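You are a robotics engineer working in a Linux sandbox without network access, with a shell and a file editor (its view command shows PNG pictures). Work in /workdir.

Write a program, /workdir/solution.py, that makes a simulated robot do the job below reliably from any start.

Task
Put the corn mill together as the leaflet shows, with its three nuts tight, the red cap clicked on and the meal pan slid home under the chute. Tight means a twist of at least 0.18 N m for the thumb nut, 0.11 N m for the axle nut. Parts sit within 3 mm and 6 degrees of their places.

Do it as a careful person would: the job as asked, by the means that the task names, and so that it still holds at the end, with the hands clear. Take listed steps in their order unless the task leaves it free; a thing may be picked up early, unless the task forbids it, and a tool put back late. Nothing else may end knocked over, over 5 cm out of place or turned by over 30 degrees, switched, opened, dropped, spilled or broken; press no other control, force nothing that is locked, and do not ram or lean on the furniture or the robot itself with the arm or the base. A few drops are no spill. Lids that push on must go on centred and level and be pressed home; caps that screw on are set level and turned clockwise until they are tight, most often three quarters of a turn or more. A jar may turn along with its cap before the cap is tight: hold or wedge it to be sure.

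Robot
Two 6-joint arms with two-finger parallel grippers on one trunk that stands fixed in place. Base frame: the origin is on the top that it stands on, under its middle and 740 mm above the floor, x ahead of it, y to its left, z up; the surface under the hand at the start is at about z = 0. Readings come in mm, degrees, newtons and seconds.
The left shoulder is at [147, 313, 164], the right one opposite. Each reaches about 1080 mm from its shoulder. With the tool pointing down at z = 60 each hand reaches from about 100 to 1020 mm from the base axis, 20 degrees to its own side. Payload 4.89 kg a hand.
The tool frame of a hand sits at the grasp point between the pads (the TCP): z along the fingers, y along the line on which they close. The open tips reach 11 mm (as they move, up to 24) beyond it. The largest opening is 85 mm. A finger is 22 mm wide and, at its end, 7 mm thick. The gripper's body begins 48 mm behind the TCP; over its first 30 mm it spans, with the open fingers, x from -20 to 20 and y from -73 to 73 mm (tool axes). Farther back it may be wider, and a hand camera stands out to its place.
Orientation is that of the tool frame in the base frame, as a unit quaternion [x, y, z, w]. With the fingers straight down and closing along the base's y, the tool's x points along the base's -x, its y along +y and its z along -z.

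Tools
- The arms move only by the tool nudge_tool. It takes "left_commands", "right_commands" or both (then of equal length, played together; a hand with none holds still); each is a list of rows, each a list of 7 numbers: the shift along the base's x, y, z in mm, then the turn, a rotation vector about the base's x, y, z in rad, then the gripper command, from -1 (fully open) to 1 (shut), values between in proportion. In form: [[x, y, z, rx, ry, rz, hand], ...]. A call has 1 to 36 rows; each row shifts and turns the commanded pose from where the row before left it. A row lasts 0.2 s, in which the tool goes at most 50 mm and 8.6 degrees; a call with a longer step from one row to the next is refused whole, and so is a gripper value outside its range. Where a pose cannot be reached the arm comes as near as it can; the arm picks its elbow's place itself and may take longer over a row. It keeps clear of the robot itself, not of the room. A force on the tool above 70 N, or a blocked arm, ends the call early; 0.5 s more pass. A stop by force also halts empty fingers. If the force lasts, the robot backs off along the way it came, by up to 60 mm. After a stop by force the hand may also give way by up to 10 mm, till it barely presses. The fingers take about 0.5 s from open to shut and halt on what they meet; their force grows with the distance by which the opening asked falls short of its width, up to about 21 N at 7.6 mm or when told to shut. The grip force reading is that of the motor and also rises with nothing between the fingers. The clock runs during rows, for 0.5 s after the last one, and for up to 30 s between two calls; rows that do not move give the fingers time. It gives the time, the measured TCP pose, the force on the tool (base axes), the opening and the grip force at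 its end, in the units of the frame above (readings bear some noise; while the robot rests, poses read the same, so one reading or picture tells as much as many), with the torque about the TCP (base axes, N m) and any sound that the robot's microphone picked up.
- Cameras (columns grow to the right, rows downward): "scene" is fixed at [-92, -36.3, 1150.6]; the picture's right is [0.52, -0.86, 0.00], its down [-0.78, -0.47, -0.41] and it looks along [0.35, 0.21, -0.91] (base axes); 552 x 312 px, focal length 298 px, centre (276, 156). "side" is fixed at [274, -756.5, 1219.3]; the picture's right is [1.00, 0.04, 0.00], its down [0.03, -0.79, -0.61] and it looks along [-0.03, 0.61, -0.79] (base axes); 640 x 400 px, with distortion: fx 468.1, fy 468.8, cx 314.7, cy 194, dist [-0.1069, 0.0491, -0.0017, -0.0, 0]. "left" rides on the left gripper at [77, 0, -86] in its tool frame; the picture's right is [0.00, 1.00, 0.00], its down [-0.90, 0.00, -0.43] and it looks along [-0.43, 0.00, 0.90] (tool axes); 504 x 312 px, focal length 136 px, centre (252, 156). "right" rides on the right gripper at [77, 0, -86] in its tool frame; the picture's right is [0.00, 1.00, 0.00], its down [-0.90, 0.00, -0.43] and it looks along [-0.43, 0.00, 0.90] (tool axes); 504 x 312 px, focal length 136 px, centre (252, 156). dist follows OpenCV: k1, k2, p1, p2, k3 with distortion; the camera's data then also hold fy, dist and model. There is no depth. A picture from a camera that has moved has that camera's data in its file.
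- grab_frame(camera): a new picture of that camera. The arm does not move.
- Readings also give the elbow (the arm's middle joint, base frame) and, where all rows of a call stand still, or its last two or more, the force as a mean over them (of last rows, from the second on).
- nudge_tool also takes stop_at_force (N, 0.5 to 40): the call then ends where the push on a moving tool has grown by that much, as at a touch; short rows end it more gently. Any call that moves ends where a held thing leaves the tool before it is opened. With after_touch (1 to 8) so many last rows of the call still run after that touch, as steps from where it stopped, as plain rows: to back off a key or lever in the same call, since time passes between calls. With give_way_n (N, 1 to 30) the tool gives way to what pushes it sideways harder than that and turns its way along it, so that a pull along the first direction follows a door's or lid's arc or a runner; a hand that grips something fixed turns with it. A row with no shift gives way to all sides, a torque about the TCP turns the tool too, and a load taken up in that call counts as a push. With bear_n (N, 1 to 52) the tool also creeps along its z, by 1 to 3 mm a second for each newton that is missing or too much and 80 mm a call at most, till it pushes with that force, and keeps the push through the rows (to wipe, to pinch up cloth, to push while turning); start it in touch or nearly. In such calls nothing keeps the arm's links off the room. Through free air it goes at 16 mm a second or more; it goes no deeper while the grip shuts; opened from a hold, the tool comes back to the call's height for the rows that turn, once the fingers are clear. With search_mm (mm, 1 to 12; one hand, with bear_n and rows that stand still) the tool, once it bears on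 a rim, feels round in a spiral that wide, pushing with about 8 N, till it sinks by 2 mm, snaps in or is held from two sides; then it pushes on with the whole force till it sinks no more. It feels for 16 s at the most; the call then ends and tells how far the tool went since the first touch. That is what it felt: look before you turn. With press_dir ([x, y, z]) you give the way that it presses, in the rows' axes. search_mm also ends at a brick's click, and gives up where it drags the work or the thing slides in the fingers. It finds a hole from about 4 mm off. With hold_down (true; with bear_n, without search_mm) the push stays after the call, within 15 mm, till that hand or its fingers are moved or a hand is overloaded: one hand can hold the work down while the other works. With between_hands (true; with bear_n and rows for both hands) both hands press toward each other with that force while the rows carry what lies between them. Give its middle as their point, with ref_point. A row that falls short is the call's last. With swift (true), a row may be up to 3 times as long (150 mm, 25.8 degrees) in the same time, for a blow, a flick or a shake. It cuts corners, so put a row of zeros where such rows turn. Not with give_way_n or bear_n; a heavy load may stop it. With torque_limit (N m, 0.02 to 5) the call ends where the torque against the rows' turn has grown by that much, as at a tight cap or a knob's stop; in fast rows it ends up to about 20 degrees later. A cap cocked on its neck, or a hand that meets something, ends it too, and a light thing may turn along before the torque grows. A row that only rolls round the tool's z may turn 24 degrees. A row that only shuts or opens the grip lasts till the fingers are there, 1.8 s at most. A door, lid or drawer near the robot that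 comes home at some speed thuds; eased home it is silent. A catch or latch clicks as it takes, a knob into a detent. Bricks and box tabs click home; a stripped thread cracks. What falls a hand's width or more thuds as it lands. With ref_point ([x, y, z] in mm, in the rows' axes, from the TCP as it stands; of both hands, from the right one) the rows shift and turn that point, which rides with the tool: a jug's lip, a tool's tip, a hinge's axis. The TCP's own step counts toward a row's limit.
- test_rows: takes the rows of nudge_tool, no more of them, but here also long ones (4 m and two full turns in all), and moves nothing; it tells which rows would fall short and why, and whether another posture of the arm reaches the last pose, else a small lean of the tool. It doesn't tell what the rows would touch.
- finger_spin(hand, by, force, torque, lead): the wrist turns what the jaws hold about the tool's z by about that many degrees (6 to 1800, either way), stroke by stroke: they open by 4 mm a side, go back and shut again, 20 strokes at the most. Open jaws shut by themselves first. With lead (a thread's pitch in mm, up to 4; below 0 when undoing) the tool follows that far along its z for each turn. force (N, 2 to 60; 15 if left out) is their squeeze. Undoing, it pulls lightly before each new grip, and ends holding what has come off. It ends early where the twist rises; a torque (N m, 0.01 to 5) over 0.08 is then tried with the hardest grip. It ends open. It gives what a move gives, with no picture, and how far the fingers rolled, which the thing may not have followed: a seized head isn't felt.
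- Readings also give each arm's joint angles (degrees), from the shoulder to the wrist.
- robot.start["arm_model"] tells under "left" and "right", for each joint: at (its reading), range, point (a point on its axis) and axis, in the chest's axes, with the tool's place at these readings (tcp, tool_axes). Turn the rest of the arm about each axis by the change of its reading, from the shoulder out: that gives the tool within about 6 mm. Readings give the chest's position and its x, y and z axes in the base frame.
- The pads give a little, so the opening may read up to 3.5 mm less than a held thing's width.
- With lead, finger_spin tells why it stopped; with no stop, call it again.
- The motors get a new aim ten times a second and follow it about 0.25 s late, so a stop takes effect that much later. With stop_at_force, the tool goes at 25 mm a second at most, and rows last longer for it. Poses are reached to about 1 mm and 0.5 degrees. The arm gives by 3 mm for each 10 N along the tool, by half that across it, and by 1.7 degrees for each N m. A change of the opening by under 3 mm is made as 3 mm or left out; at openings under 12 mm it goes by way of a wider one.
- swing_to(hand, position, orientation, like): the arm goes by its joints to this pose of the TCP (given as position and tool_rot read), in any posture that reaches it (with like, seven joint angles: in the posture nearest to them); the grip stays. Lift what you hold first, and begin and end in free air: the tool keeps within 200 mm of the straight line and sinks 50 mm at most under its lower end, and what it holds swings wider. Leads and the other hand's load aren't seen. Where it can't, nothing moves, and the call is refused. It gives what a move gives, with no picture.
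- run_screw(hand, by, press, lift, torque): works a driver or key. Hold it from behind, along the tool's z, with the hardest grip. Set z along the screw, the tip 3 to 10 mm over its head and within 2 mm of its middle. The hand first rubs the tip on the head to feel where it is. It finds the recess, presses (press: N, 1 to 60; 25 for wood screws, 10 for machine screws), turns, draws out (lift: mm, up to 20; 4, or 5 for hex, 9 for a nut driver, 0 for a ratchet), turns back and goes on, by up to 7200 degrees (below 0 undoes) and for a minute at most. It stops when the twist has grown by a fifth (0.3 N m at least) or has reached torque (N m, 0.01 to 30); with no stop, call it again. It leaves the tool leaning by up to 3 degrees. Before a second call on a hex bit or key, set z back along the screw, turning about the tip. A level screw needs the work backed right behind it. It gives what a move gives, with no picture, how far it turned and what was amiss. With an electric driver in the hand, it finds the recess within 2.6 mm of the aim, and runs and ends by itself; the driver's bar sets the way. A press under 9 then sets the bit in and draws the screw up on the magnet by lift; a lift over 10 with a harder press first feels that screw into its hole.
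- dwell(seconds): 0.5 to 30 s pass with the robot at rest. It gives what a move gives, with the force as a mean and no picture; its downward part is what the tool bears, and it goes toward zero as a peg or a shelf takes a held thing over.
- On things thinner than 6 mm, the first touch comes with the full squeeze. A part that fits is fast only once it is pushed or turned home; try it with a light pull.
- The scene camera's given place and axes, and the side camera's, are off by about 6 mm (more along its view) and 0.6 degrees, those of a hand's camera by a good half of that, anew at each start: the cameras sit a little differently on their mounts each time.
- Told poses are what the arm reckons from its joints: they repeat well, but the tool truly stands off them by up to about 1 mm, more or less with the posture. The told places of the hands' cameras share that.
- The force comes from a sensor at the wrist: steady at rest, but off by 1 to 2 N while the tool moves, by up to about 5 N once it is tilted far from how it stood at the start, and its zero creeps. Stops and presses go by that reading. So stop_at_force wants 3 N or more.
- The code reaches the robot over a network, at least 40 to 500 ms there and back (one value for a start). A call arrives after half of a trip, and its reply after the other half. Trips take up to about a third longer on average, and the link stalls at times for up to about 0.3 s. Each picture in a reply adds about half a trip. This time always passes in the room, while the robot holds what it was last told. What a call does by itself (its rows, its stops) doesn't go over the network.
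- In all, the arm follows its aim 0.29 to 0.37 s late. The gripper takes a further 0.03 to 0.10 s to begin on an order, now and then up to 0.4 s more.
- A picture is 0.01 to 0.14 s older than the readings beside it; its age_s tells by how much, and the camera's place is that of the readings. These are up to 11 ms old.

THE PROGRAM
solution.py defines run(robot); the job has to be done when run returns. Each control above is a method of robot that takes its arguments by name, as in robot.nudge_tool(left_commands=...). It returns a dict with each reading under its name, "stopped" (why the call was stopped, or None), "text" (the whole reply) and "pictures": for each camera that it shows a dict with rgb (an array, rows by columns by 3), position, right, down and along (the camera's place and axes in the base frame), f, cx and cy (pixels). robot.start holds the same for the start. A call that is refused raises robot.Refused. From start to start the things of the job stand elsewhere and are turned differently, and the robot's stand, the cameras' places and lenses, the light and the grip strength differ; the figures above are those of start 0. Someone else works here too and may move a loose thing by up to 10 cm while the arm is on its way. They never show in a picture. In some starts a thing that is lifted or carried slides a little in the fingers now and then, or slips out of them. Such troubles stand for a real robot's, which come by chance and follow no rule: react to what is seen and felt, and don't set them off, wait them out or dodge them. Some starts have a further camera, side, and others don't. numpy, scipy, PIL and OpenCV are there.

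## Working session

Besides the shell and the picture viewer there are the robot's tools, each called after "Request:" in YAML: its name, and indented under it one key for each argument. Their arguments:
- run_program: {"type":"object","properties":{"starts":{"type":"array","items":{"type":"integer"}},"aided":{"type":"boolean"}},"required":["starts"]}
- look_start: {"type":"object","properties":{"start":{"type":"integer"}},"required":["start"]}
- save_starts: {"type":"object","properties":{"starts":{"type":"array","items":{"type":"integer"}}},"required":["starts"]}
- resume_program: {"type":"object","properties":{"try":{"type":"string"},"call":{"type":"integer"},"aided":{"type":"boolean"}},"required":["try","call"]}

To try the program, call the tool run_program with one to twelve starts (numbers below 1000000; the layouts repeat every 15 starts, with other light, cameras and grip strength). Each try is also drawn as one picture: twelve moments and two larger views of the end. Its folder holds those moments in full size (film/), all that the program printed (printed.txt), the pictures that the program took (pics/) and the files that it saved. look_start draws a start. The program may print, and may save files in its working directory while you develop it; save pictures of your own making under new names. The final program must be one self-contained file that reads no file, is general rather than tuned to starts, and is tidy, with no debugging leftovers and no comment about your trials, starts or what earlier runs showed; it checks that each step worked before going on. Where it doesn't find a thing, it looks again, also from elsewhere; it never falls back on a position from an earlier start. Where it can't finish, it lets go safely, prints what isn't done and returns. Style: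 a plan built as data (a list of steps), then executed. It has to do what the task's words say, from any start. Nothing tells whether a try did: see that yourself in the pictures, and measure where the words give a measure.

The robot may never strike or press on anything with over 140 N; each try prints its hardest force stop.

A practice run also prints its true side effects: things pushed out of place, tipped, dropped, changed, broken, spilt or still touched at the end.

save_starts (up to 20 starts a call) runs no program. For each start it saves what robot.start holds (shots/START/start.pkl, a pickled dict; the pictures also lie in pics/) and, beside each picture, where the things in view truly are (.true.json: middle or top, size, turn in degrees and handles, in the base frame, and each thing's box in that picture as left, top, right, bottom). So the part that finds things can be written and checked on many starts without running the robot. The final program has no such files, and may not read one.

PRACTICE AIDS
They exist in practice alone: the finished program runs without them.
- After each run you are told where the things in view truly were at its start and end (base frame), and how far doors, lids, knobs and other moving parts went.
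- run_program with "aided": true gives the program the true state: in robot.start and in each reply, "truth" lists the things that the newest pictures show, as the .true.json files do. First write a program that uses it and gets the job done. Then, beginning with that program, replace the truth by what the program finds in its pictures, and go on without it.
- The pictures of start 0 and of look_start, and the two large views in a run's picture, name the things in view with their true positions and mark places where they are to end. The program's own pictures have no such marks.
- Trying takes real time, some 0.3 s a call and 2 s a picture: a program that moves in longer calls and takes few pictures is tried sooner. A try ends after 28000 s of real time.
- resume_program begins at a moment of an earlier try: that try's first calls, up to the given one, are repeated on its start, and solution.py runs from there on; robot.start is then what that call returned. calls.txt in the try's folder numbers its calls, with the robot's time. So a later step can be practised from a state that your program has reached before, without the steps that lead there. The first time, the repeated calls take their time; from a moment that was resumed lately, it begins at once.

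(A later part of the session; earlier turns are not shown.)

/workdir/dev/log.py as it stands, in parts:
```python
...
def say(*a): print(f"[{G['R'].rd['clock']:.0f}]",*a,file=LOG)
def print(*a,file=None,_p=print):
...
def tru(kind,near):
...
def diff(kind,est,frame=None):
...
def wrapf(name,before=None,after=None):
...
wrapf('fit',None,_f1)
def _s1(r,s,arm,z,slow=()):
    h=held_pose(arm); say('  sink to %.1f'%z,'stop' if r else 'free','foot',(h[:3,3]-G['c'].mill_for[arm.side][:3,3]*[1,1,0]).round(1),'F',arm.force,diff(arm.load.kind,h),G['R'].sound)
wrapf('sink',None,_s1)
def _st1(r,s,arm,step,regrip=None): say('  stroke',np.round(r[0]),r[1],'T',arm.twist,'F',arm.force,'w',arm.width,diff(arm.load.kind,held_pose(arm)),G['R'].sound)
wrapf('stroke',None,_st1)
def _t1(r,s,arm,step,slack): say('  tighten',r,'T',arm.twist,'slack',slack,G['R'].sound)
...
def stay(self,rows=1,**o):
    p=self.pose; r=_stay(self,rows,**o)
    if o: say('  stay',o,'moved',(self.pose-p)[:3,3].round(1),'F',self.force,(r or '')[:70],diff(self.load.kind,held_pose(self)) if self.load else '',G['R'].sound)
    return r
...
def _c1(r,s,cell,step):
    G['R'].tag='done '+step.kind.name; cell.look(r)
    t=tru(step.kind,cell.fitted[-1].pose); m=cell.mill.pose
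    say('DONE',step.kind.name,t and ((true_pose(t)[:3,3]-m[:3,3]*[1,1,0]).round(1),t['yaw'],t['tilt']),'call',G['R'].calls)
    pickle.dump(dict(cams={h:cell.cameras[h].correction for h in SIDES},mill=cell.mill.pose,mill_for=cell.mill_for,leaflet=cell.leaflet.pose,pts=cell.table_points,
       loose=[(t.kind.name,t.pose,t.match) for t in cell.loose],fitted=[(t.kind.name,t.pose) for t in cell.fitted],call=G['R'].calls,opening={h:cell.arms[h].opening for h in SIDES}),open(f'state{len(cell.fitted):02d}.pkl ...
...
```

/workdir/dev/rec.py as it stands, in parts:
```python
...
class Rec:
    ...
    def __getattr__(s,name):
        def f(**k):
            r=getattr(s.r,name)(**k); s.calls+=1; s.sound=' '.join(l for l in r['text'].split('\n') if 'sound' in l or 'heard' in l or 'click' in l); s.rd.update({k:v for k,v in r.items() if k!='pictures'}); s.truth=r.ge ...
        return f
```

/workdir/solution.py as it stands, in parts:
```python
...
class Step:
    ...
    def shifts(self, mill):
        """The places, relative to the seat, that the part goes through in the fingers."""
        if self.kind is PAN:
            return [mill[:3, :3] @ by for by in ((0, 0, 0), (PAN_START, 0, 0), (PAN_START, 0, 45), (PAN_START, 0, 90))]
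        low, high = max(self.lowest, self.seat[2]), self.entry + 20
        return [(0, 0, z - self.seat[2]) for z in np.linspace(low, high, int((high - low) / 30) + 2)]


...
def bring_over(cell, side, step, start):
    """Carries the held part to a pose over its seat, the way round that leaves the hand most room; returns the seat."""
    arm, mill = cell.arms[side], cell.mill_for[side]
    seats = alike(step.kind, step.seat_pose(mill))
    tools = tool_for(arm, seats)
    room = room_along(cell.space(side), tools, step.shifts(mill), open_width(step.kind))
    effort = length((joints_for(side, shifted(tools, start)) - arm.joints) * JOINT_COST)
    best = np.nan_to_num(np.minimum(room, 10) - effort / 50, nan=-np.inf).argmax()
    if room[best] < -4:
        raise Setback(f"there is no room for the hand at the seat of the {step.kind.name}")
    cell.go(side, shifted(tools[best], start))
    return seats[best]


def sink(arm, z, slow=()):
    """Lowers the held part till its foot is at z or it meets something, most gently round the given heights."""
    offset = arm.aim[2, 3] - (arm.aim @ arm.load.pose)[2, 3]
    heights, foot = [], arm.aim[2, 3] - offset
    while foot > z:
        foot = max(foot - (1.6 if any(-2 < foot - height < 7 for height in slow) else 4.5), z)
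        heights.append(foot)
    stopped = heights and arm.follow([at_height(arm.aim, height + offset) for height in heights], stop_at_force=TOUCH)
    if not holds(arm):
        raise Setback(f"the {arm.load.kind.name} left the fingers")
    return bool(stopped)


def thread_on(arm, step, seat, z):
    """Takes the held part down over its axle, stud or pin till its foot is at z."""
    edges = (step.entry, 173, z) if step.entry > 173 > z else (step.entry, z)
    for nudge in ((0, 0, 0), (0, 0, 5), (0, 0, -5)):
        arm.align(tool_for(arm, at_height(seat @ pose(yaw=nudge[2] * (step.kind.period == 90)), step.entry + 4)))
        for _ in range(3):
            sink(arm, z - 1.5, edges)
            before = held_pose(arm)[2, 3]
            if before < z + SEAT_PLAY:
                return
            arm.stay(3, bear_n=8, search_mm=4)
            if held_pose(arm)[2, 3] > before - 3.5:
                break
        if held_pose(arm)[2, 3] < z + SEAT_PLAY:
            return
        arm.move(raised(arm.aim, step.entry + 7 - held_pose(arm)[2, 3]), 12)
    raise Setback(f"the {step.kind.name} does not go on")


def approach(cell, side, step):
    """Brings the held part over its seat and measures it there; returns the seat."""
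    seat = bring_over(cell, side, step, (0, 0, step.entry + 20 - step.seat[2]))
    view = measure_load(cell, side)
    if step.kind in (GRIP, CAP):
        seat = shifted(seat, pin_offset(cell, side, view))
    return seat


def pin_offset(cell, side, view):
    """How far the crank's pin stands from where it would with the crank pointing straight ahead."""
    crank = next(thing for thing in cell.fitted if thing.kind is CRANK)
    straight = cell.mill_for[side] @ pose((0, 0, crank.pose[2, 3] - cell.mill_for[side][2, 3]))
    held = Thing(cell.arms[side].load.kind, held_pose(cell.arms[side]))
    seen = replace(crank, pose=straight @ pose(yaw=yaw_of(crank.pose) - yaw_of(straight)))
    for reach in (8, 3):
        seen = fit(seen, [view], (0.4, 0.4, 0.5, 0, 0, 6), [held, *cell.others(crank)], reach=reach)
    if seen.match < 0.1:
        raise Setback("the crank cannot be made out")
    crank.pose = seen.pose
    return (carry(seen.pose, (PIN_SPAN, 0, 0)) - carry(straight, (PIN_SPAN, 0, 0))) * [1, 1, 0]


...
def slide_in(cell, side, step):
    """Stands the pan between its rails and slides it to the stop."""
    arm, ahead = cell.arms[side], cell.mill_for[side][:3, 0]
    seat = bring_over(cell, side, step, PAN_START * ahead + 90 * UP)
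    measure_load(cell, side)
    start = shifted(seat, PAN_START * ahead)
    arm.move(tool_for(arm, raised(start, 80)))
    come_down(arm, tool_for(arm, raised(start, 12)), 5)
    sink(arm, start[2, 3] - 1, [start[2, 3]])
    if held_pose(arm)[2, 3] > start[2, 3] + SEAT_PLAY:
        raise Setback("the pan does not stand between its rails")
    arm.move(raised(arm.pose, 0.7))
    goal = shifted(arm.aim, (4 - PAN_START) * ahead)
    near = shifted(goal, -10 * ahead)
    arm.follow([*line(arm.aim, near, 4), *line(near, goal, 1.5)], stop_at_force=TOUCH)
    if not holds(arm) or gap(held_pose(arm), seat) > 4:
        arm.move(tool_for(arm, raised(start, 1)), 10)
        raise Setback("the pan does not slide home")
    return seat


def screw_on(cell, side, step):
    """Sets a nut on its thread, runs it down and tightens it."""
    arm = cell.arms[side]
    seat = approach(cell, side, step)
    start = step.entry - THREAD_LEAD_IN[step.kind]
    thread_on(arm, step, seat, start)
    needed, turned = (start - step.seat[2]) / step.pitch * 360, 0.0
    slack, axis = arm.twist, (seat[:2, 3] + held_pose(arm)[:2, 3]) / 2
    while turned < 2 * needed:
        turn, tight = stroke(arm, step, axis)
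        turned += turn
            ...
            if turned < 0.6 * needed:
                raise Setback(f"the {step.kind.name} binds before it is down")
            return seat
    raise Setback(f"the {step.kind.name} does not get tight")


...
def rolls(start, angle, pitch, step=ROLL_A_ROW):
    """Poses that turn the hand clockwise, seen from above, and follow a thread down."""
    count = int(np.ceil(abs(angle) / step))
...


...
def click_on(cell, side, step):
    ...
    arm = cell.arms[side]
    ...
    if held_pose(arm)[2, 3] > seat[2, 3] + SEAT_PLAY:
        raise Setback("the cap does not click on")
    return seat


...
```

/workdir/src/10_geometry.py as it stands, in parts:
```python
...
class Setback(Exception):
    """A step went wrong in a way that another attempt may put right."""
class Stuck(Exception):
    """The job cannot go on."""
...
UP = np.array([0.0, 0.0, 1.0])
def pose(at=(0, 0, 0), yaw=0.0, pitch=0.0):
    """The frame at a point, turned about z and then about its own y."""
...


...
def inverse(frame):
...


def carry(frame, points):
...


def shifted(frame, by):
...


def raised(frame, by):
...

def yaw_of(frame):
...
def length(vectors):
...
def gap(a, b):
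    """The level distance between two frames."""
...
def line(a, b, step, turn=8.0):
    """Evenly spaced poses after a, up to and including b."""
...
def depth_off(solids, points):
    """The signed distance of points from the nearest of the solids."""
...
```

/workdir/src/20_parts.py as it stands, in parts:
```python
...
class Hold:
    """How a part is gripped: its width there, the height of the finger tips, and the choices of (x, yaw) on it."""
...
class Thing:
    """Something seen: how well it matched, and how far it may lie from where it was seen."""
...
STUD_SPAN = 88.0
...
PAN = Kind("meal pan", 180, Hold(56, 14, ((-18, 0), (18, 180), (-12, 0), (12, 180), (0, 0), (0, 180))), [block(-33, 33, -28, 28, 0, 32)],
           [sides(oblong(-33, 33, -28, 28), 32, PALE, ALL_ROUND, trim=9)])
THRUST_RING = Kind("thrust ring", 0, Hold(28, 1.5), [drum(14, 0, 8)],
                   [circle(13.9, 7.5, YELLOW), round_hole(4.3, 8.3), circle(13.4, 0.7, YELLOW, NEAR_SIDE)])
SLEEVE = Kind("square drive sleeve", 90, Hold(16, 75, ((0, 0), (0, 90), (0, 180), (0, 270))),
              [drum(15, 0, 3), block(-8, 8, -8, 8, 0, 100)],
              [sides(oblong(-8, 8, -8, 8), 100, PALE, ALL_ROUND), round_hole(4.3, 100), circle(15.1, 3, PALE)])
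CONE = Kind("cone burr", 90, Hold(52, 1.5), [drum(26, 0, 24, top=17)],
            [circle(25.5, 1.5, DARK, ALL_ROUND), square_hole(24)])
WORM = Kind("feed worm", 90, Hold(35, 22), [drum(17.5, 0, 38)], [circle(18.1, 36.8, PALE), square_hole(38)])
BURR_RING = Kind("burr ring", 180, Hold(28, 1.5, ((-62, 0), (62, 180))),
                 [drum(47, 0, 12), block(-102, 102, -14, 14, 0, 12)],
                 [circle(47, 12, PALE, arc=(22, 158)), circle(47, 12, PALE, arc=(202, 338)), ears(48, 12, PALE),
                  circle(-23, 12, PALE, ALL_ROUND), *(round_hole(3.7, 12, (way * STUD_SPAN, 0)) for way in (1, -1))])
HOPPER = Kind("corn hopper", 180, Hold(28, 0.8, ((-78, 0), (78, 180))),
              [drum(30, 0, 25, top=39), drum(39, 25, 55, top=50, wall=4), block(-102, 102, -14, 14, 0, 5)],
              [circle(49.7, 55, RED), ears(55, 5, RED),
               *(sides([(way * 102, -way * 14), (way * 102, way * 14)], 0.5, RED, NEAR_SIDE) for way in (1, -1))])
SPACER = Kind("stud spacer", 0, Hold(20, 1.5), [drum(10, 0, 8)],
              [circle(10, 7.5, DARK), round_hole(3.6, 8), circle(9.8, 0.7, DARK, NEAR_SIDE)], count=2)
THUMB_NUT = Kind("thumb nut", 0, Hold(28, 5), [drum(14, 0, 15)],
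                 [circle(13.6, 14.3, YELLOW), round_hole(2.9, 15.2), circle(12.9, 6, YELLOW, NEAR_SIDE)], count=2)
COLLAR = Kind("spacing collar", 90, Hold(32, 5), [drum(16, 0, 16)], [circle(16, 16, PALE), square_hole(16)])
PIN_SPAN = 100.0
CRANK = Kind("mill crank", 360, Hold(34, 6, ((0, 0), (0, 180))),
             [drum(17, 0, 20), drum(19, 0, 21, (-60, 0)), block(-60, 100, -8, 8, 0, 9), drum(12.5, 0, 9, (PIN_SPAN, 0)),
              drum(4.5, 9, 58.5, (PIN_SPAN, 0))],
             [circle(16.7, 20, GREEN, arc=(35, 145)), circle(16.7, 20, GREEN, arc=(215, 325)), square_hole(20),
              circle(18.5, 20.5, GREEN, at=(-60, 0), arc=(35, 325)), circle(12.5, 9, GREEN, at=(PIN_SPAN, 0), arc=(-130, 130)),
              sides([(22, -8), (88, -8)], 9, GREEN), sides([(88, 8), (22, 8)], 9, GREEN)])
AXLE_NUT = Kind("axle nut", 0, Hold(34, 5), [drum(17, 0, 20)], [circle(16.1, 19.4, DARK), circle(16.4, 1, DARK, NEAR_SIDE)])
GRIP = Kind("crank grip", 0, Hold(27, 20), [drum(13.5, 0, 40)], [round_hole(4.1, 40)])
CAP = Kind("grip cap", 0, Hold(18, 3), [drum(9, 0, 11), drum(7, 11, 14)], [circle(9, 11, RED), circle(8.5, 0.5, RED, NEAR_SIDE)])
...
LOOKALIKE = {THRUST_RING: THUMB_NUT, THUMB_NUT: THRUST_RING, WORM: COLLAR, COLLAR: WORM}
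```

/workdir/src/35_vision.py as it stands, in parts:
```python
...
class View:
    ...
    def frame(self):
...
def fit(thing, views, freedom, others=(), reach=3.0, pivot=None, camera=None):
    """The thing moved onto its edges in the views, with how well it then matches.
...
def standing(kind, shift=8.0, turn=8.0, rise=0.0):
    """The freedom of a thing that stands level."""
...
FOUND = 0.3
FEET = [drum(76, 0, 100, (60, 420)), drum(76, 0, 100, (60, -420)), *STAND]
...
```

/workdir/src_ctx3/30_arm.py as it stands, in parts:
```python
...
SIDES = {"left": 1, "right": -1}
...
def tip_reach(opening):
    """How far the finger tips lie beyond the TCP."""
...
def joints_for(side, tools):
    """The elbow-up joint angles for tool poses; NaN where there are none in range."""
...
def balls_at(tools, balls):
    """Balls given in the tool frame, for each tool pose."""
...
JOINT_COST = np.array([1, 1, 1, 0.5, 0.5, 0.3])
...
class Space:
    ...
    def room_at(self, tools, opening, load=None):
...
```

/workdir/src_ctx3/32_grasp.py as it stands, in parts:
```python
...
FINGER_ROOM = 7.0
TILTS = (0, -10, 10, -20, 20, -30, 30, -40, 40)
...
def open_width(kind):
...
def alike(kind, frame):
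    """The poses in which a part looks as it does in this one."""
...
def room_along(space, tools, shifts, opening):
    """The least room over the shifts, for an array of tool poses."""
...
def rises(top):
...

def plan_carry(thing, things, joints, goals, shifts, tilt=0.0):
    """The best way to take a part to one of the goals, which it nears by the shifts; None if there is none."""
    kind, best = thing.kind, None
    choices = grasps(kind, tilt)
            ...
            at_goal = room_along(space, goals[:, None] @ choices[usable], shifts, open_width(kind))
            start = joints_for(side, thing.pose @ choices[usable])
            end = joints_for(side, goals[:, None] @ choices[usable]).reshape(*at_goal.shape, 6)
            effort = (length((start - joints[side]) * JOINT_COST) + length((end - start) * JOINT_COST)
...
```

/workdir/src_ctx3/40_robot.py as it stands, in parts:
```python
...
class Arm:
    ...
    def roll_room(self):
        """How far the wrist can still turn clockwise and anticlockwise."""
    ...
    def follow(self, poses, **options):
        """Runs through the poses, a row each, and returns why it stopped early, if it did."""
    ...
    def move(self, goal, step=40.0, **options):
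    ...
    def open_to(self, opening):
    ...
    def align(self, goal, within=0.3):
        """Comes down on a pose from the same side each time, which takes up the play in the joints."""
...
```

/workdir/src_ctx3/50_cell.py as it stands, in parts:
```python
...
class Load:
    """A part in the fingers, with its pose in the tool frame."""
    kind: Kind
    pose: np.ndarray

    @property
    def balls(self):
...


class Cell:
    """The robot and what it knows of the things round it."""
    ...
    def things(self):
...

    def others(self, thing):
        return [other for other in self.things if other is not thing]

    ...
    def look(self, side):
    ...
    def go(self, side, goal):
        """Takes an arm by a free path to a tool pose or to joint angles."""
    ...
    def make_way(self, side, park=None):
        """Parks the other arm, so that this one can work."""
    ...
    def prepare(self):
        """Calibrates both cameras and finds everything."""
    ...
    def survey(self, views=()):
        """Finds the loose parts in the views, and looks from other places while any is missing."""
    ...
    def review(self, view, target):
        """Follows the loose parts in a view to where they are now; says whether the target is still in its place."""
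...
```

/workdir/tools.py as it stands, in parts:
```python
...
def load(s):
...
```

```bash
cd /workdir; python - <<'EOF'
def sub(f,a,b):
    s=open(f).read(); assert s.count(a)==1,(f,a,s.count(a)); open(f,'w').write(s.replace(a,b))
c='src/50_cell.py'
sub(c,'''    """A part in the fingers, with its pose in the tool frame."""
    kind: Kind
    pose: np.ndarray
''','''    """A part in the fingers, with its pose in the tool frame and the pose in which it stood."""
    kind: Kind
    pose: np.ndarray
    origin: np.ndarray
''')
g='src/32_grasp.py'
sub(g,'''def plan_carry(thing, things, joints, goals, shifts, tilt=0.0):
    """The best way to take a part to one of the goals, which it nears by the shifts; None if there is none."""
''','''def plan_carry(thing, things, joints, goals, shifts, tilt=0.0, all_round=False):
    """The best way to take a part to one of the goals, which it nears by the shifts; None if there is none.

    With all_round, the hand needs room at every goal that its wrist can turn to.
    """
''')
sub(g,'''            start = joints_for(side, thing.pose @ choices[usable])
''','''            if all_round:
                at_goal = np.minimum(at_goal, np.where(np.isfinite(at_goal), at_goal, np.inf).min(0))
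            start = joints_for(side, thing.pose @ choices[usable])
''')
EOF
cat > src/60_carry.py <<'EOF'


# ---------------------------------------------------------------- taking and setting down

CLEAR_HEIGHT = 150.0
TOUCH, TUG = 4.0, 14.0


def holds(arm):
    return arm.load is not None and arm.load.kind.hold.width - 4.5 < arm.width < arm.load.kind.hold.width + 3


def held_pose(arm):
    return arm.pose @ arm.load.pose


def foot_of(arm):
    """The height of the held part's foot."""
    return held_pose(arm)[2, 3]


def tool_for(arm, part_pose):
    return part_pose @ inverse(arm.load.pose)


def high_over(cell, side, tool, without=None, opening=None):
    """The highest free pose straight over a tool pose, up to the height that clears every loose part."""
    space, high = cell.space(side, without), raised(tool, 40)
    for rise in np.linspace(40, max(CLEAR_HEIGHT - tool[2, 3], 70), 5):
        if space.room_at(raised(tool, rise), opening or cell.arms[side].opening)[0] > 0:
            high = raised(tool, rise)
    return high


def come_down(arm, goal, gently):
    """Goes down to a pose, feeling its way over the last stretch; returns whether it met something."""
    if arm.aim[2, 3] > goal[2, 3] + gently + 5 and arm.move(raised(goal, gently), 30):
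        return True
    return bool(arm.move(goal, 5, stop_at_force=TOUCH + 1))


def pick(cell, thing, plan):
    """Grips a part and lifts it."""
    side, kind = plan.side, thing.kind
    arm = cell.arms[side]
    cell.make_way(side, plan.park)
    arm.opening = open_width(kind)
    cell.go(side, high_over(cell, side, thing.pose @ plan.grasp, thing))
    views = [cell.look(side)]
    if not cell.review(views[0], thing):
        raise Setback(f"the {kind.name} has been moved")
    grasp = thing.pose @ plan.grasp
    if room_along(cell.space(side, thing), grasp[None], rises(70), arm.opening)[0] < -2:
        raise Setback(f"something is in the way of the {kind.name}")
    if come_down(arm, grasp, kind.height - kind.hold.low + 8):
        raise Setback(f"the fingers met something over the {kind.name}")
    views.append(cell.look(side))
    seen = fit(thing, views, standing(kind, rise=0.5), cell.others(thing))
    if kind in LOOKALIKE:
        tell_apart(cell, thing, seen, views)
    if seen.match < FOUND or gap(seen.pose, thing.pose) > FINGER_ROOM / 2:
        raise Setback(f"the {kind.name} is not between the fingers")
    arm.open_to(0)
    held = squared_up(inverse(arm.pose) @ seen.pose, plan.grasp, kind)
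    arm.load = Load(kind, held, arm.pose @ held)
    cell.loose.remove(thing)
    if not holds(arm):
        raise Setback(f"the {kind.name} was not gripped")
    eased = raised(arm.aim, 12)
    stopped = arm.follow([*line(arm.aim, eased, 6), *line(eased, high_over(cell, side, arm.aim, None, arm.width), 30)])
    if stopped or not holds(arm):
        raise Setback(f"the {kind.name} did not come up with the hand")


def tell_apart(cell, thing, seen, views):
    """Swaps a part's name with its lookalike's if close views show that they were mixed up."""
    rival = fit(replace(thing, kind=LOOKALIKE[thing.kind]), views, standing(thing.kind, rise=0.5), cell.others(thing))
    twins = [other for other in cell.loose if other.kind is rival.kind]
    if twins and rival.match > seen.match:
        min(twins, key=lambda other: other.match).kind = thing.kind
        thing.kind, thing.pose, thing.match = rival.kind, rival.pose, 1.0
        raise Setback(f"that is a {rival.kind.name}")


def squared_up(held, grasp, kind):
    """A part's pose in the tool frame once the closing pads have centred it, and turned it if it has flats."""
    if kind.hold.spots == Hold.spots:
        return shifted(held, (0, -held[1, 3], 0))
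    held = inverse(grasp) @ pose((grasp @ held)[:3, 3])
    return shifted(held, (0, -carry(held, (grasp[0, 3], 0, 0))[1], 0))


def measure_load(cell, side):
    """Looks at the held part, which may have slid down or swung between the pads; returns the view."""
    arm = cell.arms[side]
    view, kind = cell.look(side), arm.load.kind
    pads = arm.pose @ pose((0, 0, tip_reach(kind.hold.width) - 4))
    thing, swing = Thing(kind, held_pose(arm)), 3.0 if kind.radius > 40 else 0.5
    slid, in_place = (fit(thing, [view], (0.3, 0.2, slide, 0, swing, 0.3), reach=5, pivot=pads) for slide in (2.5, 0.1))
    if not holds(arm) or slid.match < 0.08:
        raise Setback(f"the {kind.name} does not sit in the fingers as it did")
    slide = (inverse(pads) @ slid.pose @ inverse(thing.pose) @ pads)[2, 3]
    arm.load.pose = inverse(arm.pose) @ (slid if slide > 2 else in_place).pose
    return view


def let_go(cell, side):
    """Opens the fingers and draws them straight up."""
    arm = cell.arms[side]
    kind, arm.load = arm.load.kind, None
    arm.open_to(max(kind.hold.width + 10, arm.width + 6))
    withdraw(cell, side)


def withdraw(cell, side):
    """Raises the hand clear of whatever stands under it; says whether it came up freely."""
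    arm = cell.arms[side]
    arm.aim, options = arm.pose, {}
    if gap(arm.aim, cell.mill.pose) < 130:
        top = max(thing.pose[2, 3] + thing.kind.height for thing in [cell.mill, *cell.fitted])
        foot = foot_of(arm) if arm.load else arm.aim[2, 3] - tip_reach(arm.width)
        goal, options = raised(arm.aim, max(top + 12 - foot, 0)), {"stop_at_force": TUG} if arm.load else {}
    else:
        goal = high_over(cell, side, arm.aim, None, arm.width) if arm.aim[2, 3] < CLEAR_HEIGHT - 30 else arm.aim
    eased = raised(arm.aim, 1)
    return goal[2, 3] < eased[2, 3] or not arm.follow([eased, *line(eased, goal, 25), goal], **options)


def set_down(cell, side, goal):
    """Stands the held part on the table."""
    arm = cell.arms[side]
    kind = arm.load.kind
    cell.go(side, high_over(cell, side, tool_for(arm, goal), None, arm.width))
    tool = tool_for(arm, goal)
    if not come_down(arm, raised(tool, 8), 25):
        arm.move(raised(tool, -2), 2, stop_at_force=TOUCH)
    if not holds(arm) or foot_of(arm) > 15:
        raise Setback(f"the {kind.name} did not reach the table")
    let_go(cell, side)
    cell.loose.append(Thing(kind, goal))


def free_spots(cell, thing):
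    """Poses on the table, between the things that stood on it, with the most room round the part first."""
    hull = cv2.convexHull(np.array(cell.table_points, np.float32))
    places = [(x, y, 0) for x in range(150, 500, 20) for y in range(-400, 401, 20)
              if cv2.pointPolygonTest(hull, (x, y), True) > 25]
    spots = np.array([pose(at, yaw) for at in places for yaw in (range(0, 180, 45) if thing.kind.radius > 45 else [0])])
    ground = balls_at(spots, thing.kind.balls[thing.kind.balls[:, 2] < 5])[..., :3]
    room = depth_off(FEET, ground).min(1) - 60
    for other in cell.others(thing):
        room = np.minimum(room, depth_off(other.kind.solids, carry(inverse(other.pose), ground)).min(1))
    worth = np.minimum(room, 60) - length(spots[:, :2, 3] - thing.pose[:2, 3]) / 40
    chosen = []
    for spot in spots[room > 22][np.argsort(-worth[room > 22])]:
        if len(chosen) < 12 and all(gap(spot, other) > 45 for other in chosen):
            chosen.append(spot)
    return chosen


def turns_of(kind, spot):
    """The ways round in which a part can stand at a spot."""
    return np.array([spot @ pose(yaw=yaw) for yaw in range(0, 360, 180 if kind.radius > 45 else 30)])


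def stage(cell, thing, suits=lambda moved: True):
    """Moves a part to a free spot that suits, with the hand leaning if need be; says whether it found a way."""
    spots = [spot for spot in free_spots(cell, thing) if suits(replace(thing, pose=spot))]
    for tilt in TILTS if spots else ():
        goals = np.vstack([turns_of(thing.kind, spot) for spot in spots[:4]])
        plan = plan_carry(thing, cell.things, cell.joints, goals, rises(70), tilt)
        if plan:
            pick(cell, thing, plan)
            measure_load(cell, plan.side)
            set_down(cell, plan.side, plan.goal)
            return True
    return False


def put_back(cell, side):
    """Stands the held part where it came from or, failing that, on a free spot."""
    arm = cell.arms[side]
    kind, origin = arm.load.kind, arm.load.origin
    goals = [pose((*origin[:2, 3], 0), yaw_of(origin))]
    for spot in free_spots(cell, Thing(kind, origin))[:4]:
        turns = turns_of(kind, spot)
        room = room_along(cell.space(side), tool_for(arm, turns), rises(70), open_width(kind))
        if room.max() > 3:
            goals.append(turns[room.argmax()])
    for goal in goals:
        try:
            return set_down(cell, side, goal)
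        except Setback:
            if not holds(arm):
                raise
            withdraw(cell, side)
    raise Stuck(f"there is no room to put the {kind.name} down")


def clear_hands(cell):
    """Gets both hands empty and clear of the things."""
    for side, arm in cell.arms.items():
        if arm.load and not holds(arm):
            last = held_pose(arm)
            cell.loose.append(Thing(arm.load.kind, pose((*last[:2, 3], 0), yaw_of(last))))
            let_go(cell, side)
        elif not withdraw(cell, side) and arm.load:
            name = arm.load.kind.name
            let_go(cell, side)
            raise Stuck(f"the {name} is jammed on the mill")
        elif arm.load:
            put_back(cell, side)
EOF
cat > src/70_fit.py <<'EOF'


# ---------------------------------------------------------------- fitting a part to the mill

AXLE_TOP, AXLE_SHOULDER, STUD_TOP, PIN_TOP = 186.0, 173.0, 116.0, 210.5
SEAT_PLAY, SLIDE_PLAY = 2.5, 5.0
PAN_START = -35.0
ROLL_A_ROW, ROLL_MARGIN = 23.5, 12.0
TWIST_A_DEGREE, TWIST_TO_SPARE, LEAST_TWIST_TO_SPARE = 0.013, 0.11, 0.035
CAP_PUSHES = (18, 34)


@dataclass
class Step:
    """One part's fitting.

    seat and yaw place the part in the mill's frame. Its foot meets its axle, stud or pin at the height
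    entry, and the hand takes it down to the height lowest: from there it falls, or a nut's thread begins.
    """
    kind: Kind
    skill: callable
    seat: tuple
    entry: float = 0.0
    lowest: float = 0.0
    yaw: float = 0.0
    pitch: float = 0.0
    twist: float = 0.0

    def __post_init__(self):
        self.lowest = max(self.lowest, self.seat[2])

    def seat_pose(self, mill):
        return mill @ pose(self.seat, self.yaw)

    def shifts(self, mill):
        """The places, relative to the seat, that the part goes through in the fingers."""
        if self.kind is PAN:
            return [mill[:3, :3] @ by for by in ((0, 0, 0), (PAN_START, 0, 0), (PAN_START, 0, 45), (PAN_START, 0, 90))]
        low, high = self.seat[2] if self.pitch else self.lowest, self.entry + 20
        return [(0, 0, z - self.seat[2]) for z in np.linspace(low, high, int((high - low) / 30) + 2)]


def at_height(frame, z):
    return raised(frame, z - frame[2, 3])


def bring_over(cell, side, step, start):
    """Carries the held part to a pose over its seat, the way round that leaves the hand most room; returns the seat."""
    arm, mill = cell.arms[side], cell.mill_for[side]
    seats = alike(step.kind, step.seat_pose(mill))
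    tools = tool_for(arm, seats)
    room = room_along(cell.space(side), tools, step.shifts(mill), open_width(step.kind))
    effort = length((joints_for(side, shifted(tools, start)) - arm.joints) * JOINT_COST)
    best = np.nan_to_num(np.minimum(room, 10) - effort / 50, nan=-np.inf).argmax()
    if room[best] < -4:
        raise Setback(f"there is no room for the hand at the seat of the {step.kind.name}")
    cell.go(side, shifted(tools[best], start))
    return seats[best]


def approach(cell, side, step):
    """Brings the held part over its seat and measures it there; returns the seat."""
    seat = bring_over(cell, side, step, (0, 0, step.entry + 20 - step.seat[2]))
    view = measure_load(cell, side)
    return shifted(seat, pin_offset(cell, side, view)) if step.entry == PIN_TOP else seat


def pin_offset(cell, side, view):
    """How far the crank's pin stands from where it would with the crank pointing straight ahead."""
    arm, crank = cell.arms[side], cell.part(CRANK)
    straight = at_height(cell.mill_for[side], crank.pose[2, 3])
    others = cell.others(crank) + ([Thing(arm.load.kind, held_pose(arm))] if arm.load else [])
    seen = replace(crank, pose=straight @ pose(yaw=yaw_of(crank.pose) - yaw_of(straight)))
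    for reach in (8, 3):
        seen = fit(seen, [view], (0.4, 0.4, 0.5, 0, 0, 6), others, reach=reach)
    if seen.match < 0.1:
        raise Setback("the crank cannot be made out")
    crank.pose = seen.pose
    return (carry(seen.pose, (PIN_SPAN, 0, 0)) - carry(straight, (PIN_SPAN, 0, 0))) * [1, 1, 0]


def sink(arm, z, edges):
    """Lowers the held part till its foot is at z or it meets something, most gently round the heights of the edges."""
    foot = (arm.aim @ arm.load.pose)[2, 3]
    offset, poses = arm.aim[2, 3] - foot, []
    while foot > z:
        foot = max(foot - (1.6 if any(-2 < foot - edge < 7 for edge in edges) else 4.5), z)
        poses.append(at_height(arm.aim, foot + offset))
    stopped = poses and arm.follow(poses, stop_at_force=TOUCH)
    if not holds(arm):
        raise Setback(f"the {arm.load.kind.name} left the fingers")
    return bool(stopped)


def feel_down(arm, step):
    """Lowers the held part, feeling round wherever it catches; says whether it got down."""
    for _ in range(3):
        sink(arm, step.lowest - 1.5, (step.entry, AXLE_SHOULDER, step.lowest))
        caught_at = foot_of(arm)
        if caught_at < step.lowest + SEAT_PLAY:
            return True
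        arm.stay(3, bear_n=8, search_mm=4)
        if foot_of(arm) > caught_at - 3.5:
            break
    return foot_of(arm) < step.lowest + SLIDE_PLAY


def thread_on(arm, step, seat):
    """Takes the held part down over its axle, stud or pin, trying other turns of it if it goes on the square sleeve."""
    on_square = step.kind in (CONE, WORM, COLLAR, CRANK)
    for turn in (0, 6, -6, 13, -13, 21, -21) if on_square else (0, 0):
        arm.align(tool_for(arm, at_height(seat @ pose(yaw=turn), step.entry + 4)))
        if feel_down(arm, step):
            if turn:
                arm.move(tool_for(arm, arm.aim @ arm.load.pose @ pose(yaw=-turn)))
            return
        if arm.move(raised(arm.aim, step.entry + 7 - foot_of(arm)), 12, stop_at_force=TUG):
            break
    raise Setback(f"the {step.kind.name} does not go on")


def slip_on(cell, side, step):
    """Slips a part over the axle, a stud or the pin, down to its seat."""
    arm, seat = cell.arms[side], approach(cell, side, step)
    thread_on(arm, step, seat)
    if not sink(arm, step.lowest - SLIDE_PLAY - 2, [step.lowest]):
        raise Setback(f"nothing bears the {step.kind.name} at its seat")
    let_go(cell, side)
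    return seat


def drop_on(cell, side, step):
    """Takes a part down the axle as far as the hand can follow, and lets it slide the rest of the way."""
    arm, seat = cell.arms[side], approach(cell, side, step)
    thread_on(arm, step, seat)
    released = at_height(seat, foot_of(arm))
    let_go(cell, side)
    view = cell.look(side)
    down, up = (fit(Thing(step.kind, at), [view], standing(step.kind, 1, 3, 2), cell.fixed) for at in (seat, released))
    if up.match > max(down.match, FOUND):
        raise Stuck(f"the {step.kind.name} hangs above its seat")
    return seat


def slide_in(cell, side, step):
    """Stands the pan between its rails and slides it to the stop."""
    arm, ahead = cell.arms[side], cell.mill_for[side][:3, 0]
    seat = bring_over(cell, side, step, PAN_START * ahead + 90 * UP)
    measure_load(cell, side)
    start = shifted(seat, PAN_START * ahead)
    arm.move(tool_for(arm, raised(start, 80)))
    come_down(arm, tool_for(arm, raised(start, 12)), 5)
    sink(arm, step.lowest - 1.5, [step.lowest])
    if foot_of(arm) > step.lowest + 4.2:
        raise Setback("the pan does not stand between its rails")
    arm.move(raised(arm.pose, 0.7))
    entry, goal = arm.aim, shifted(arm.aim, (5 - PAN_START) * ahead)
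    near = shifted(goal, -12 * ahead)
    at_stop = arm.follow([*line(entry, near, 4), *line(near, goal, 1.5)], stop_at_force=TOUCH + 1)
    if not (at_stop and holds(arm)) or gap(held_pose(arm), seat) > 4:
        arm.move(entry, 10)
        raise Setback("the pan does not slide home")
    let_go(cell, side)
    return seat


def rolls(start, angle, pitch, step=ROLL_A_ROW):
    """Poses that turn the hand clockwise, seen from above, and follow a thread down."""
    count = max(int(np.ceil(abs(angle) / step)), 1)
    return [raised(start, -pitch * turn / 360) @ pose(yaw=turn) for turn in np.linspace(0, angle, count + 1)[1:]]


def take_new_hold(arm, at):
    """Opens the fingers round the nut, winds the wrist back and grips again; returns the twist that reads with no load."""
    arm.open_to(arm.load.kind.hold.width + 8)
    slack, arm.aim = arm.twist, arm.pose
    centred = pose(at, yaw_of(arm.aim), 180)
    arm.follow([centred, *rolls(centred, min(ROLL_MARGIN - arm.roll_room[1], 0), 0)])
    arm.open_to(0)
    if not holds(arm):
        raise Setback(f"the {arm.load.kind.name} is not between the fingers")
    return slack


def tighten(arm, step, slack):
    """Turns on by small steps, never back, till the nut bears its twist with some to spare; returns the most that it bore."""
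    most, goal = 0.0, step.twist + TWIST_TO_SPARE
    while most < goal and arm.roll_room[0] > ROLL_MARGIN + 20:
        turn = np.clip((goal - arm.twist + slack) / TWIST_A_DEGREE, 5, 20)
        if arm.follow(rolls(arm.aim, turn, step.pitch, 10)):
            break
        most = max(most, arm.twist - slack)
    return most


def screw_on(cell, side, step):
    """Sets a nut on its thread, runs it down and tightens it."""
    arm, seat = cell.arms[side], approach(cell, side, step)
    thread_on(arm, step, seat)
    top = np.array([*(seat[:2, 3] + held_pose(arm)[:2, 3]) / 2, arm.pose[2, 3]])
    arm.load.pose = shifted(arm.load.pose, arm.load.pose[:3, 3] * [-1, -1, 0])
    needed = (step.lowest - step.seat[2]) / step.pitch * 360
    turned, resisted = 0.0, False
    while turned < 2 * needed:
        slack = take_new_hold(arm, top - UP * step.pitch * min(turned, needed) / 360)
        room = arm.roll_room[0]
        if resisted:
            resisted, most = False, tighten(arm, step, slack)
        else:
            resisted, most = bool(arm.follow(rolls(arm.aim, room - ROLL_MARGIN, step.pitch), torque_limit=0.07)), 0.0
        turned += max(room - arm.roll_room[0], 10)
        if most > step.twist + LEAST_TWIST_TO_SPARE:
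            if turned < 0.6 * needed:
                raise Setback(f"the {step.kind.name} binds before it is down")
            let_go(cell, side)
            return seat
    raise Setback(f"the {step.kind.name} does not get tight")


def click_on(cell, side, step):
    """Sets the cap on the pin and presses it with the finger tips till it clicks."""
    arm, seat = cell.arms[side], approach(cell, side, step)
    thread_on(arm, step, seat)
    over = pose((*held_pose(arm)[:2, 3], foot_of(arm) + CAP.height + 8 + tip_reach(0)), yaw_of(arm.aim), 180)
    let_go(cell, side)
    arm.move(raised(over, 5))
    arm.open_to(0)
    arm.align(over)
    arm.move(raised(over, -20), 2, stop_at_force=TOUCH)
    for push in CAP_PUSHES:
        arm.stay(5, bear_n=push)
        arm.move(raised(arm.pose, 8))
        arm.move(raised(over, -20), 1.5, stop_at_force=TOUCH)
    seated = arm.pose[2, 3] - tip_reach(0) - CAP.height < step.seat[2] + 2
    withdraw(cell, side)
    if not seated:
        raise Stuck("the cap does not click on")
    return seat
EOF
cat > src/80_plan.py <<'EOF'


# ---------------------------------------------------------------- the job

STUDS = (STUD_SPAN, -STUD_SPAN)
PLAN = [
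    Step(PAN, slide_in, (-73, 0, 10)),
    Step(THRUST_RING, drop_on, (0, 0, 63), AXLE_TOP, lowest=121),
    Step(SLEEVE, slip_on, (0, 0, 71), AXLE_TOP),
    Step(CONE, drop_on, (0, 0, 74), AXLE_TOP, lowest=124),
    Step(WORM, slip_on, (0, 0, 98), AXLE_TOP),
    Step(BURR_RING, slip_on, (0, 0, 80), AXLE_TOP, yaw=90),
    Step(HOPPER, slip_on, (0, 0, 92), AXLE_TOP, yaw=90),
    *(Step(SPACER, slip_on, (0, y, 97), STUD_TOP) for y in STUDS),
    *(Step(THUMB_NUT, screw_on, (0, y, 105), STUD_TOP, lowest=111, pitch=1.0, twist=0.18) for y in STUDS),
    Step(COLLAR, slip_on, (0, 0, 136), AXLE_TOP),
    Step(CRANK, slip_on, (0, 0, 152), AXLE_TOP),
    Step(AXLE_NUT, screw_on, (0, 0, 173), AXLE_TOP, lowest=180, pitch=1.25, twist=0.11),
    Step(GRIP, slip_on, (PIN_SPAN, 0, 161), PIN_TOP),
    Step(CAP, click_on, (PIN_SPAN, 0, 202), PIN_TOP, lowest=205),
]
ATTEMPTS = 10


def fetch(cell, step):
    """Takes the step's part in a grasp in which it can be fitted; returns the side of the arm that holds it."""
    mill = cell.mill.pose
    seats = alike(step.kind, step.seat_pose(mill))

    def plan_for(thing, things):
        return plan_carry(thing, things, cell.joints, seats, step.shifts(mill), all_round=step.pitch > 0)

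    for _ in range(4):
        if not any(thing.kind is step.kind for thing in cell.loose):
            cell.survey()
        parts = [thing for thing in cell.loose if thing.kind is step.kind]
        if not parts:
            raise Stuck(f"the {step.kind.name} was not found")
        plans = [(plan, thing) for thing in parts if (plan := plan_for(thing, cell.things))]
        if plans:
            plan, thing = max(plans, key=lambda pair: pair[0].worth)
            pick(cell, thing, plan)
            return plan.side
        part = parts[0]
        neighbours = sorted((thing for thing in cell.loose if thing is not part),
                            key=lambda thing: gap(thing.pose, part.pose) - thing.kind.radius)
        if not (stage(cell, part, lambda moved: plan_for(moved, cell.others(part)))
                or any(stage(cell, thing) for thing in neighbours[:2])):
            break
    raise Stuck(f"the {step.kind.name} cannot be reached")


def carry_out(cell, step):
    """Does one step, beginning it anew after each setback; returns the side of the arm that did it."""
    for attempt in range(ATTEMPTS):
        try:
            if attempt:
                clear_hands(cell)
            side = fetch(cell, step)
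            cell.fitted.append(Thing(step.kind, step.skill(cell, side, step), doubt=0))
            return side
        except Setback as setback:
            print(f"{step.kind.name}: {setback}")
    raise Stuck(f"the {step.kind.name} could not be fitted")


def stand_back(cell):
    """Leaves both hands empty and away from the mill."""
    try:
        clear_hands(cell)
        for side in SIDES:
            cell.make_way(side)
    except (Stuck, Setback) as reason:
        print(f"The hands could not be parked: {reason}")


def run(robot):
    cell, todo = Cell(robot), list(PLAN)
    try:
        cell.prepare()
        while todo:
            carry_out(cell, todo[0])
            todo.pop(0)
    except (Stuck, Setback) as reason:
        print(f"Not done: {', '.join(step.kind.name for step in todo)} ({reason})")
    if cell.mill:
        stand_back(cell)
EOF
python - <<'EOF'
def sub(f,a,b):
    s=open(f).read(); assert s.count(a)==1,(f,a,s.count(a)); open(f,'w').write(s.replace(a,b))
sub('/workdir/src/50_cell.py','''    def others(self, thing):
''','''    def part(self, kind):
        return next(thing for thing in self.fitted if thing.kind is kind)

    def others(self, thing):
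''')
l='/workdir/dev/log.py'
s=open(l).read()
a=s.index("def _st1"); b=s.index("def _p1")
s=s[:a]+'''def _t1(r,s,arm,step,slack): say('  tighten most %.2f'%r,'T',arm.twist,'slack',slack,'room %.0f'%arm.roll_room[0],diff(arm.load.kind,held_pose(arm)),G['R'].sound)
wrapf('tighten',None,_t1)
def _h0(arm,at): return (arm.roll_room[0],arm.twist,arm.force)
def _h1(r,s,arm,at):
    t=tru(arm.load.kind,held_pose(arm)); say('  hold: room was %.0f T %.2f'%s[:2],'F',s[2],'w',arm.width,'z %.1f/%.1f'%(arm.pose[2,3],at[2]),t and (t['foot_top_z'][0],t['yaw']))
wrapf('take_new_hold',_h0,_h1)
'''+s[b:]
s=s.replace("def _s1(r,s,arm,z,slow=()):","def _s1(r,s,arm,z,edges):")
s=s.replace("G['R'].tag='done '+step.kind.name; cell.look(r)","G['R'].tag='done '+step.kind.name")
s=s.replace("if o: say('  stay',o,'moved',(self.pose-p)[:3,3].round(1),","if o: say('  stay',o,'moved',(self.pose-p)[:3,3].round(1),'z %.1f'%self.pose[2,3],")
open(l,'w').write(s)
r='/workdir/dev/rec.py'
s=open(r).read()
s=s.replace("if 'sound' in l or 'heard' in l or 'click' in l);","if 'sound' in l or 'heard' in l or 'click' in l or 'thud' in l or 'crack' in l); s.sound and say('    SOUND',s.sound,[k for k in r if 'sound' in k or 'heard' in k]);")
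open(r,'w').write(s)
EOF
python - <<'EOF'
import pickle
S=open('/workdir/runs/019_start35/state11.pkl','rb').read(); print(pickle.loads(S)['call'])
open('/workdir/dev/state.py','w').write('STATE=%r\n'%S)
EOF
sed -n 278,283p runs/019_start35/calls.txt; python build.py dev/rec.py dev/state.py dev/log.py
```

```text
282
278 590.5 s nudge_tool
279 591.8 s nudge_tool
280 593.0 s nudge_tool
281 594.9 s nudge_tool
282 595.0 s grab_frame
283 600.1 s nudge_tool
1744 lines
```

Request:
resume_program:
  try: "019_start35"
  call: 281
  aided: true

```text
start 35: the program ran to its end; ended at 843 s after 134 calls; force stops 0; side effects: none; picture: runs/021_start35/film.png
truly, at the start (base frame, mm): thrust ring middle [443.0, 100.0, 4.0], turned 95.0 degrees; square drive sleeve middle [106.0, 49.0, 50.0], turned -101.0 degrees; cone burr middle [378.0, 135.0, 12.0], turned 24.0 degrees; feed worm middle [531.0, 235.0, 19.0], turned -11.0 degrees; burr ring middle [362.0, 240.0, 6.0], turned -1.0 degrees; corn hopper middle [428.0, -421.0, 28.0], turned -110.0 degrees; stud spacer middle [222.0, -159.0, 4.0], turned -109.0 degrees; stud spacer middle [506.0, -97.0, 4.0], turned 112.0 degrees; spacing collar middle [163.0, 328.0, 8.0], turned -37.0 degrees; mill crank middle [298.0, 409.0, 29.0], turned 156.0 degrees; crank grip middle [284.0, -167.0, 20.0], turned -38.0 degrees; meal pan middle [262.0, -403.0, 16.0], turned -34.0 degrees; thumb nut middle [148.0, 116.0, 8.0], turned 117.0 degrees; thumb nut middle [82.0, -157.0, 8.0], turned -60.0 degrees; grip cap middle [330.0, -213.0, 7.0], turned 161.0 degrees; axle nut middle [121.0, -8.0, 10.0], turned -30.0 degrees
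truly, at the end (base frame, mm): thrust ring middle [310.0, -20.0, 67.0], turned 135.0 degrees; square drive sleeve middle [310.0, -20.0, 121.0], turned -89.0 degrees; cone burr middle [310.0, -20.0, 86.0], turned 0.0 degrees; feed worm middle [310.0, -20.0, 117.0], turned -89.0 degrees; burr ring middle [310.0, -21.0, 86.0], turned 90.0 degrees; corn hopper middle [311.0, -19.0, 120.0], turned 90.0 degrees; stud spacer middle [310.0, -109.0, 101.0], turned -63.0 degrees; stud spacer middle [309.0, 69.0, 101.0], turned 165.0 degrees; spacing collar middle [310.0, -20.0, 144.0], turned -89.0 degrees; mill crank middle [299.0, 409.0, 29.0], turned 156.0 degrees; crank grip middle [284.0, -167.0, 20.0], turned -38.0 degrees; meal pan middle [237.0, -20.0, 26.0], turned 90.0 degrees; thumb nut middle [310.0, 68.0, 112.0], turned 21.0 degrees; thumb nut middle [310.0, -108.0, 112.0], turned -73.0 degrees; grip cap middle [330.0, -213.0, 7.0], turned 161.0 degrees; axle nut middle [121.0, -8.0, 10.0], turned -30.0 degrees
```

```bash
cd /workdir; cut -c1-260 runs/021_start35/log.txt
```

```text
[595] PICK spacing collar [162. 327.] right lean 0 worth 11.8 park 160 call 0
[611]   lifted w 32.0 held [-0.57  0.   28.54] true-est [ 1.6  0.  -0.4] yaw 0.8 tilt 0/0.0
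[614]   measured [0.15 0.18 0.02] match 0.67 true-est [1.5 0.3 0.2] yaw 0.7 tilt 0/0.0
[619]   sink to 134.5 stop foot [ -0.3   0.5 168.3] F [ 0.7  0.1 -1. ] true-est [ 0.8 -1.3 -0.3] yaw 0.7 tilt 0/0.0 
[628]   stay {'bear_n': 8, 'search_mm': 4} moved [ -1.6   0.8 -32.2] z 164.7 F [ 1.6 -1.2 -0.1] stopped in row 3 (right hand): it sank and bears again, or is held fro true-est [ 0.1 -1.1 -0.1] yaw 0.9 tilt 1/0.5 
[630]   sink to 134.5 stop foot [ -1.5   1.1 136.1] F [ 1.2 -1.2 -0.6] true-est [-0.1 -1.  -0.1] yaw 0.9 tilt 1/0.5 
[631]   sink to 129.0 stop foot [ -1.4   1.2 136.1] F [ 1.1 -1.2  0. ] true-est [-0.2 -1.1 -0.1] yaw 0.9 tilt 1/0.5 
[634] DONE spacing collar (array([ -0.6,   0.2, 136. ]), -89.0, 0) call 17
[634] PICK mill crank [314. 401.] right lean 0 worth 10.6 park 10 call 17
[652]   lifted w 33.9 held [-0.07  0.   28.78] true-est [-0.7  0.2 -0.5] yaw -0.5 tilt 0/0.0
[652] !! mill crank: the right arm has no free path
[661] PICK mill crank [314. 403.] right lean 0 worth 12.9 park 10 call 30
[670]   lifted w 33.9 held [-0.21  0.   29.44] true-est [-1.5  0.4 -0.8] yaw -0.5 tilt 0/0.1
[670] !! mill crank: the right arm has no free path
[679] PICK mill crank [314. 402.] right lean 0 worth 12.9 park 10 call 41
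[688]   lifted w 33.9 held [-0.15  0.   28.55] true-est [-0.5 -0.3  0. ] yaw -0.5 tilt 0/0.1
[688] !! mill crank: the right arm has no free path
[698] PICK mill crank [314. 402.] right lean 0 worth 12.9 park 10 call 52
[706]   lifted w 33.9 held [ 0.32  0.   29.27] true-est [-0.2  0.3  0.4] yaw -0.5 tilt 0/0.1
[706] !! mill crank: the right arm has no free path
[716] PICK mill crank [314. 402.] right lean 0 worth 12.9 park 10 call 63
[726]   lifted w 33.9 held [-0.18  0.   28.4 ] true-est [-0.4  0.7  0. ] yaw 0.0 tilt 0/0.1
[726] !! mill crank: the right arm has no free path
[735] PICK mill crank [314. 402.] right lean 0 worth 12.9 park 10 call 75
[744]   lifted w 33.9 held [ 0.06  0.   28.39] true-est [-0.9  0.4 -0.2] yaw 0.0 tilt 0/0.3
[744] !! mill crank: the right arm has no free path
[755] PICK mill crank [314. 402.] right lean 0 worth 12.9 park 10 call 87
[764]   lifted w 33.9 held [ 0.06  0.   28.97] true-est [-0.5 -0.2  0.2] yaw 0.0 tilt 0/0.1
[764] !! mill crank: the right arm has no free path
[774] PICK mill crank [315. 402.] right lean 0 worth 12.9 park 10 call 98
[782]   lifted w 33.9 held [-0.13  0.   28.57] true-est [-0.3 -0.2  0.5] yaw -0.1 tilt 0/0.1
[782] !! mill crank: the right arm has no free path
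[791] PICK mill crank [314. 402.] right lean 0 worth 12.9 park 10 call 109
[800]   lifted w 33.9 held [-0.22  0.   29.05] true-est [-0.3 -0.3  0.4] yaw -0.6 tilt 0/0.1
[800] !! mill crank: the right arm has no free path
[811] PICK mill crank [314. 402.] right lean 0 worth 12.9 park 10 call 120
[820]   lifted w 33.9 held [-0.11  0.   27.5 ] true-est [-0.4 -0.4  0.2] yaw -0.1 tilt 0/0.0
[820] !! mill crank: the right arm has no free path
[820] !! Not done: mill crank, axle nut, crank grip, grip cap (the mill crank could not be fitted)
[843] END
```

```bash
cd /workdir; cat lay.py; python - <<'EOF'
import pickle
m=pickle.load(open('/workdir/mills.pkl','rb')); print(type(m)); 
import numpy as np
np.set_printoptions(suppress=True,precision=1)
k=list(m)[0] if isinstance(m,dict) else 0; print(k,m[k])
s=pickle.load(open('/workdir/shots/0/start.pkl','rb')); print([k for k in s])
EOF
ls shots; head -30 t2.py
```

```text
from tools import *
def all_truth(s):
    T={}
    out=[]
    for f in sorted(glob.glob(f'/workdir/shots/{s}/pics/*.true.json')):
        for t in json.load(open(f))['things']:
            if not any(t['name']==u['name'] and np.allclose(t['centre'],u['centre'],atol=2) for u in out): out.append(t)
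    return out
if __name__=='__main__':
    ims=[]
    for s in range(15):
        T=all_truth(s); k=.3; im=np.full((270,440,3),255,np.uint8)
        P=lambda x,y:(int(220-y*k),int(230-x*k))
        for y in (420,-420): cv2.circle(im,P(60,y),int(76*k),(0,0,0),1); cv2.circle(im,P(60,y),int(265*k),(200,200,200),1)
        cv2.circle(im,P(0,0),int(55*k),(0,0,0),1)
        for t in T:
            c=t['centre']; sz=t['size']
            b=cv2.boxPoints(((c[0],c[1]),(sz[0],sz[1]),t['yaw']))
            cv2.polylines(im,[np.array([P(*q) for q in b])],True,(200,0,0),1)
            cv2.putText(im,t['name'].split()[-1][:4] if 'nut' not in t['name'] and 'ring' not in t['name'] else t['name'][:4],P(c[0],c[1]),0,.35,(0,0,200),1)
        cv2.putText(im,f'{s} ({len(T)})',(5,15),0,.5,(0,0,0),1); cv2.rectangle(im,(0,0),(439,269),(0,0,0),1)
        ims.append(im)
    save('a',grid(ims,4))
<class 'dict'>
0 (array([[  1. ,   0. ,   0. , 259.6],
       [ -0. ,   1. ,   0. , 125.1],
       [ -0. ,  -0. ,   1. ,  -0. ],
       [  0. ,   0. ,   0. ,   1. ]]), array([[  1. ,  -0. ,  -0. , 473. ],
       [  0. ,   1. ,   0. , 195.9],
       [  0. ,  -0. ,   1. ,   0. ],
       [  0. ,   0. ,   0. ,   1. ]]))
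['stopped', 'text', 'clock', 'left_position', 'left_tool_rot', 'left_contact_force', 'left_torque', 'left_gripper_width', 'left_gripper_force', 'left_joint angles', 'left_elbow', 'right_position', 'right_tool_rot', 'right_contact_force', 'right_torque', 'right_gripper_width', 'right_gripper_force', 'right_joint angles', 'right_elbow', 'chest position', 'chest axes', 'pictures', 'arm_model']
0
1
10
11
12
13
14
2
3
4
5
6
7
8
9
from vt import *
for d,V,F in runs018():
    if d[-2:]!='22': continue
    T=truths([v for v in V if v.tag in('cal','start')])
    v=V[-1]; jl,jr=J(v.rd,'left'),J(v.rd,'right'); print(v.tag,jl)
    sp=Space('left',F+T,jr); r=sp.route(jl,parked('left'),70); print('left',None if r is None else len(r))
    sp=Space('right',F+T,parked('left')); r=sp.route(jr,parked('right'),70); print('right',None if r is None else len(r))
    print(sp.clearance(np.linspace(jr,parked('right'),20),70))
    print(sp.clearance(np.linspace(jr,parked('right'),20),85))
    print(sp.clearance(np.linspace(jr,parked('right',90,280),20),70))
```

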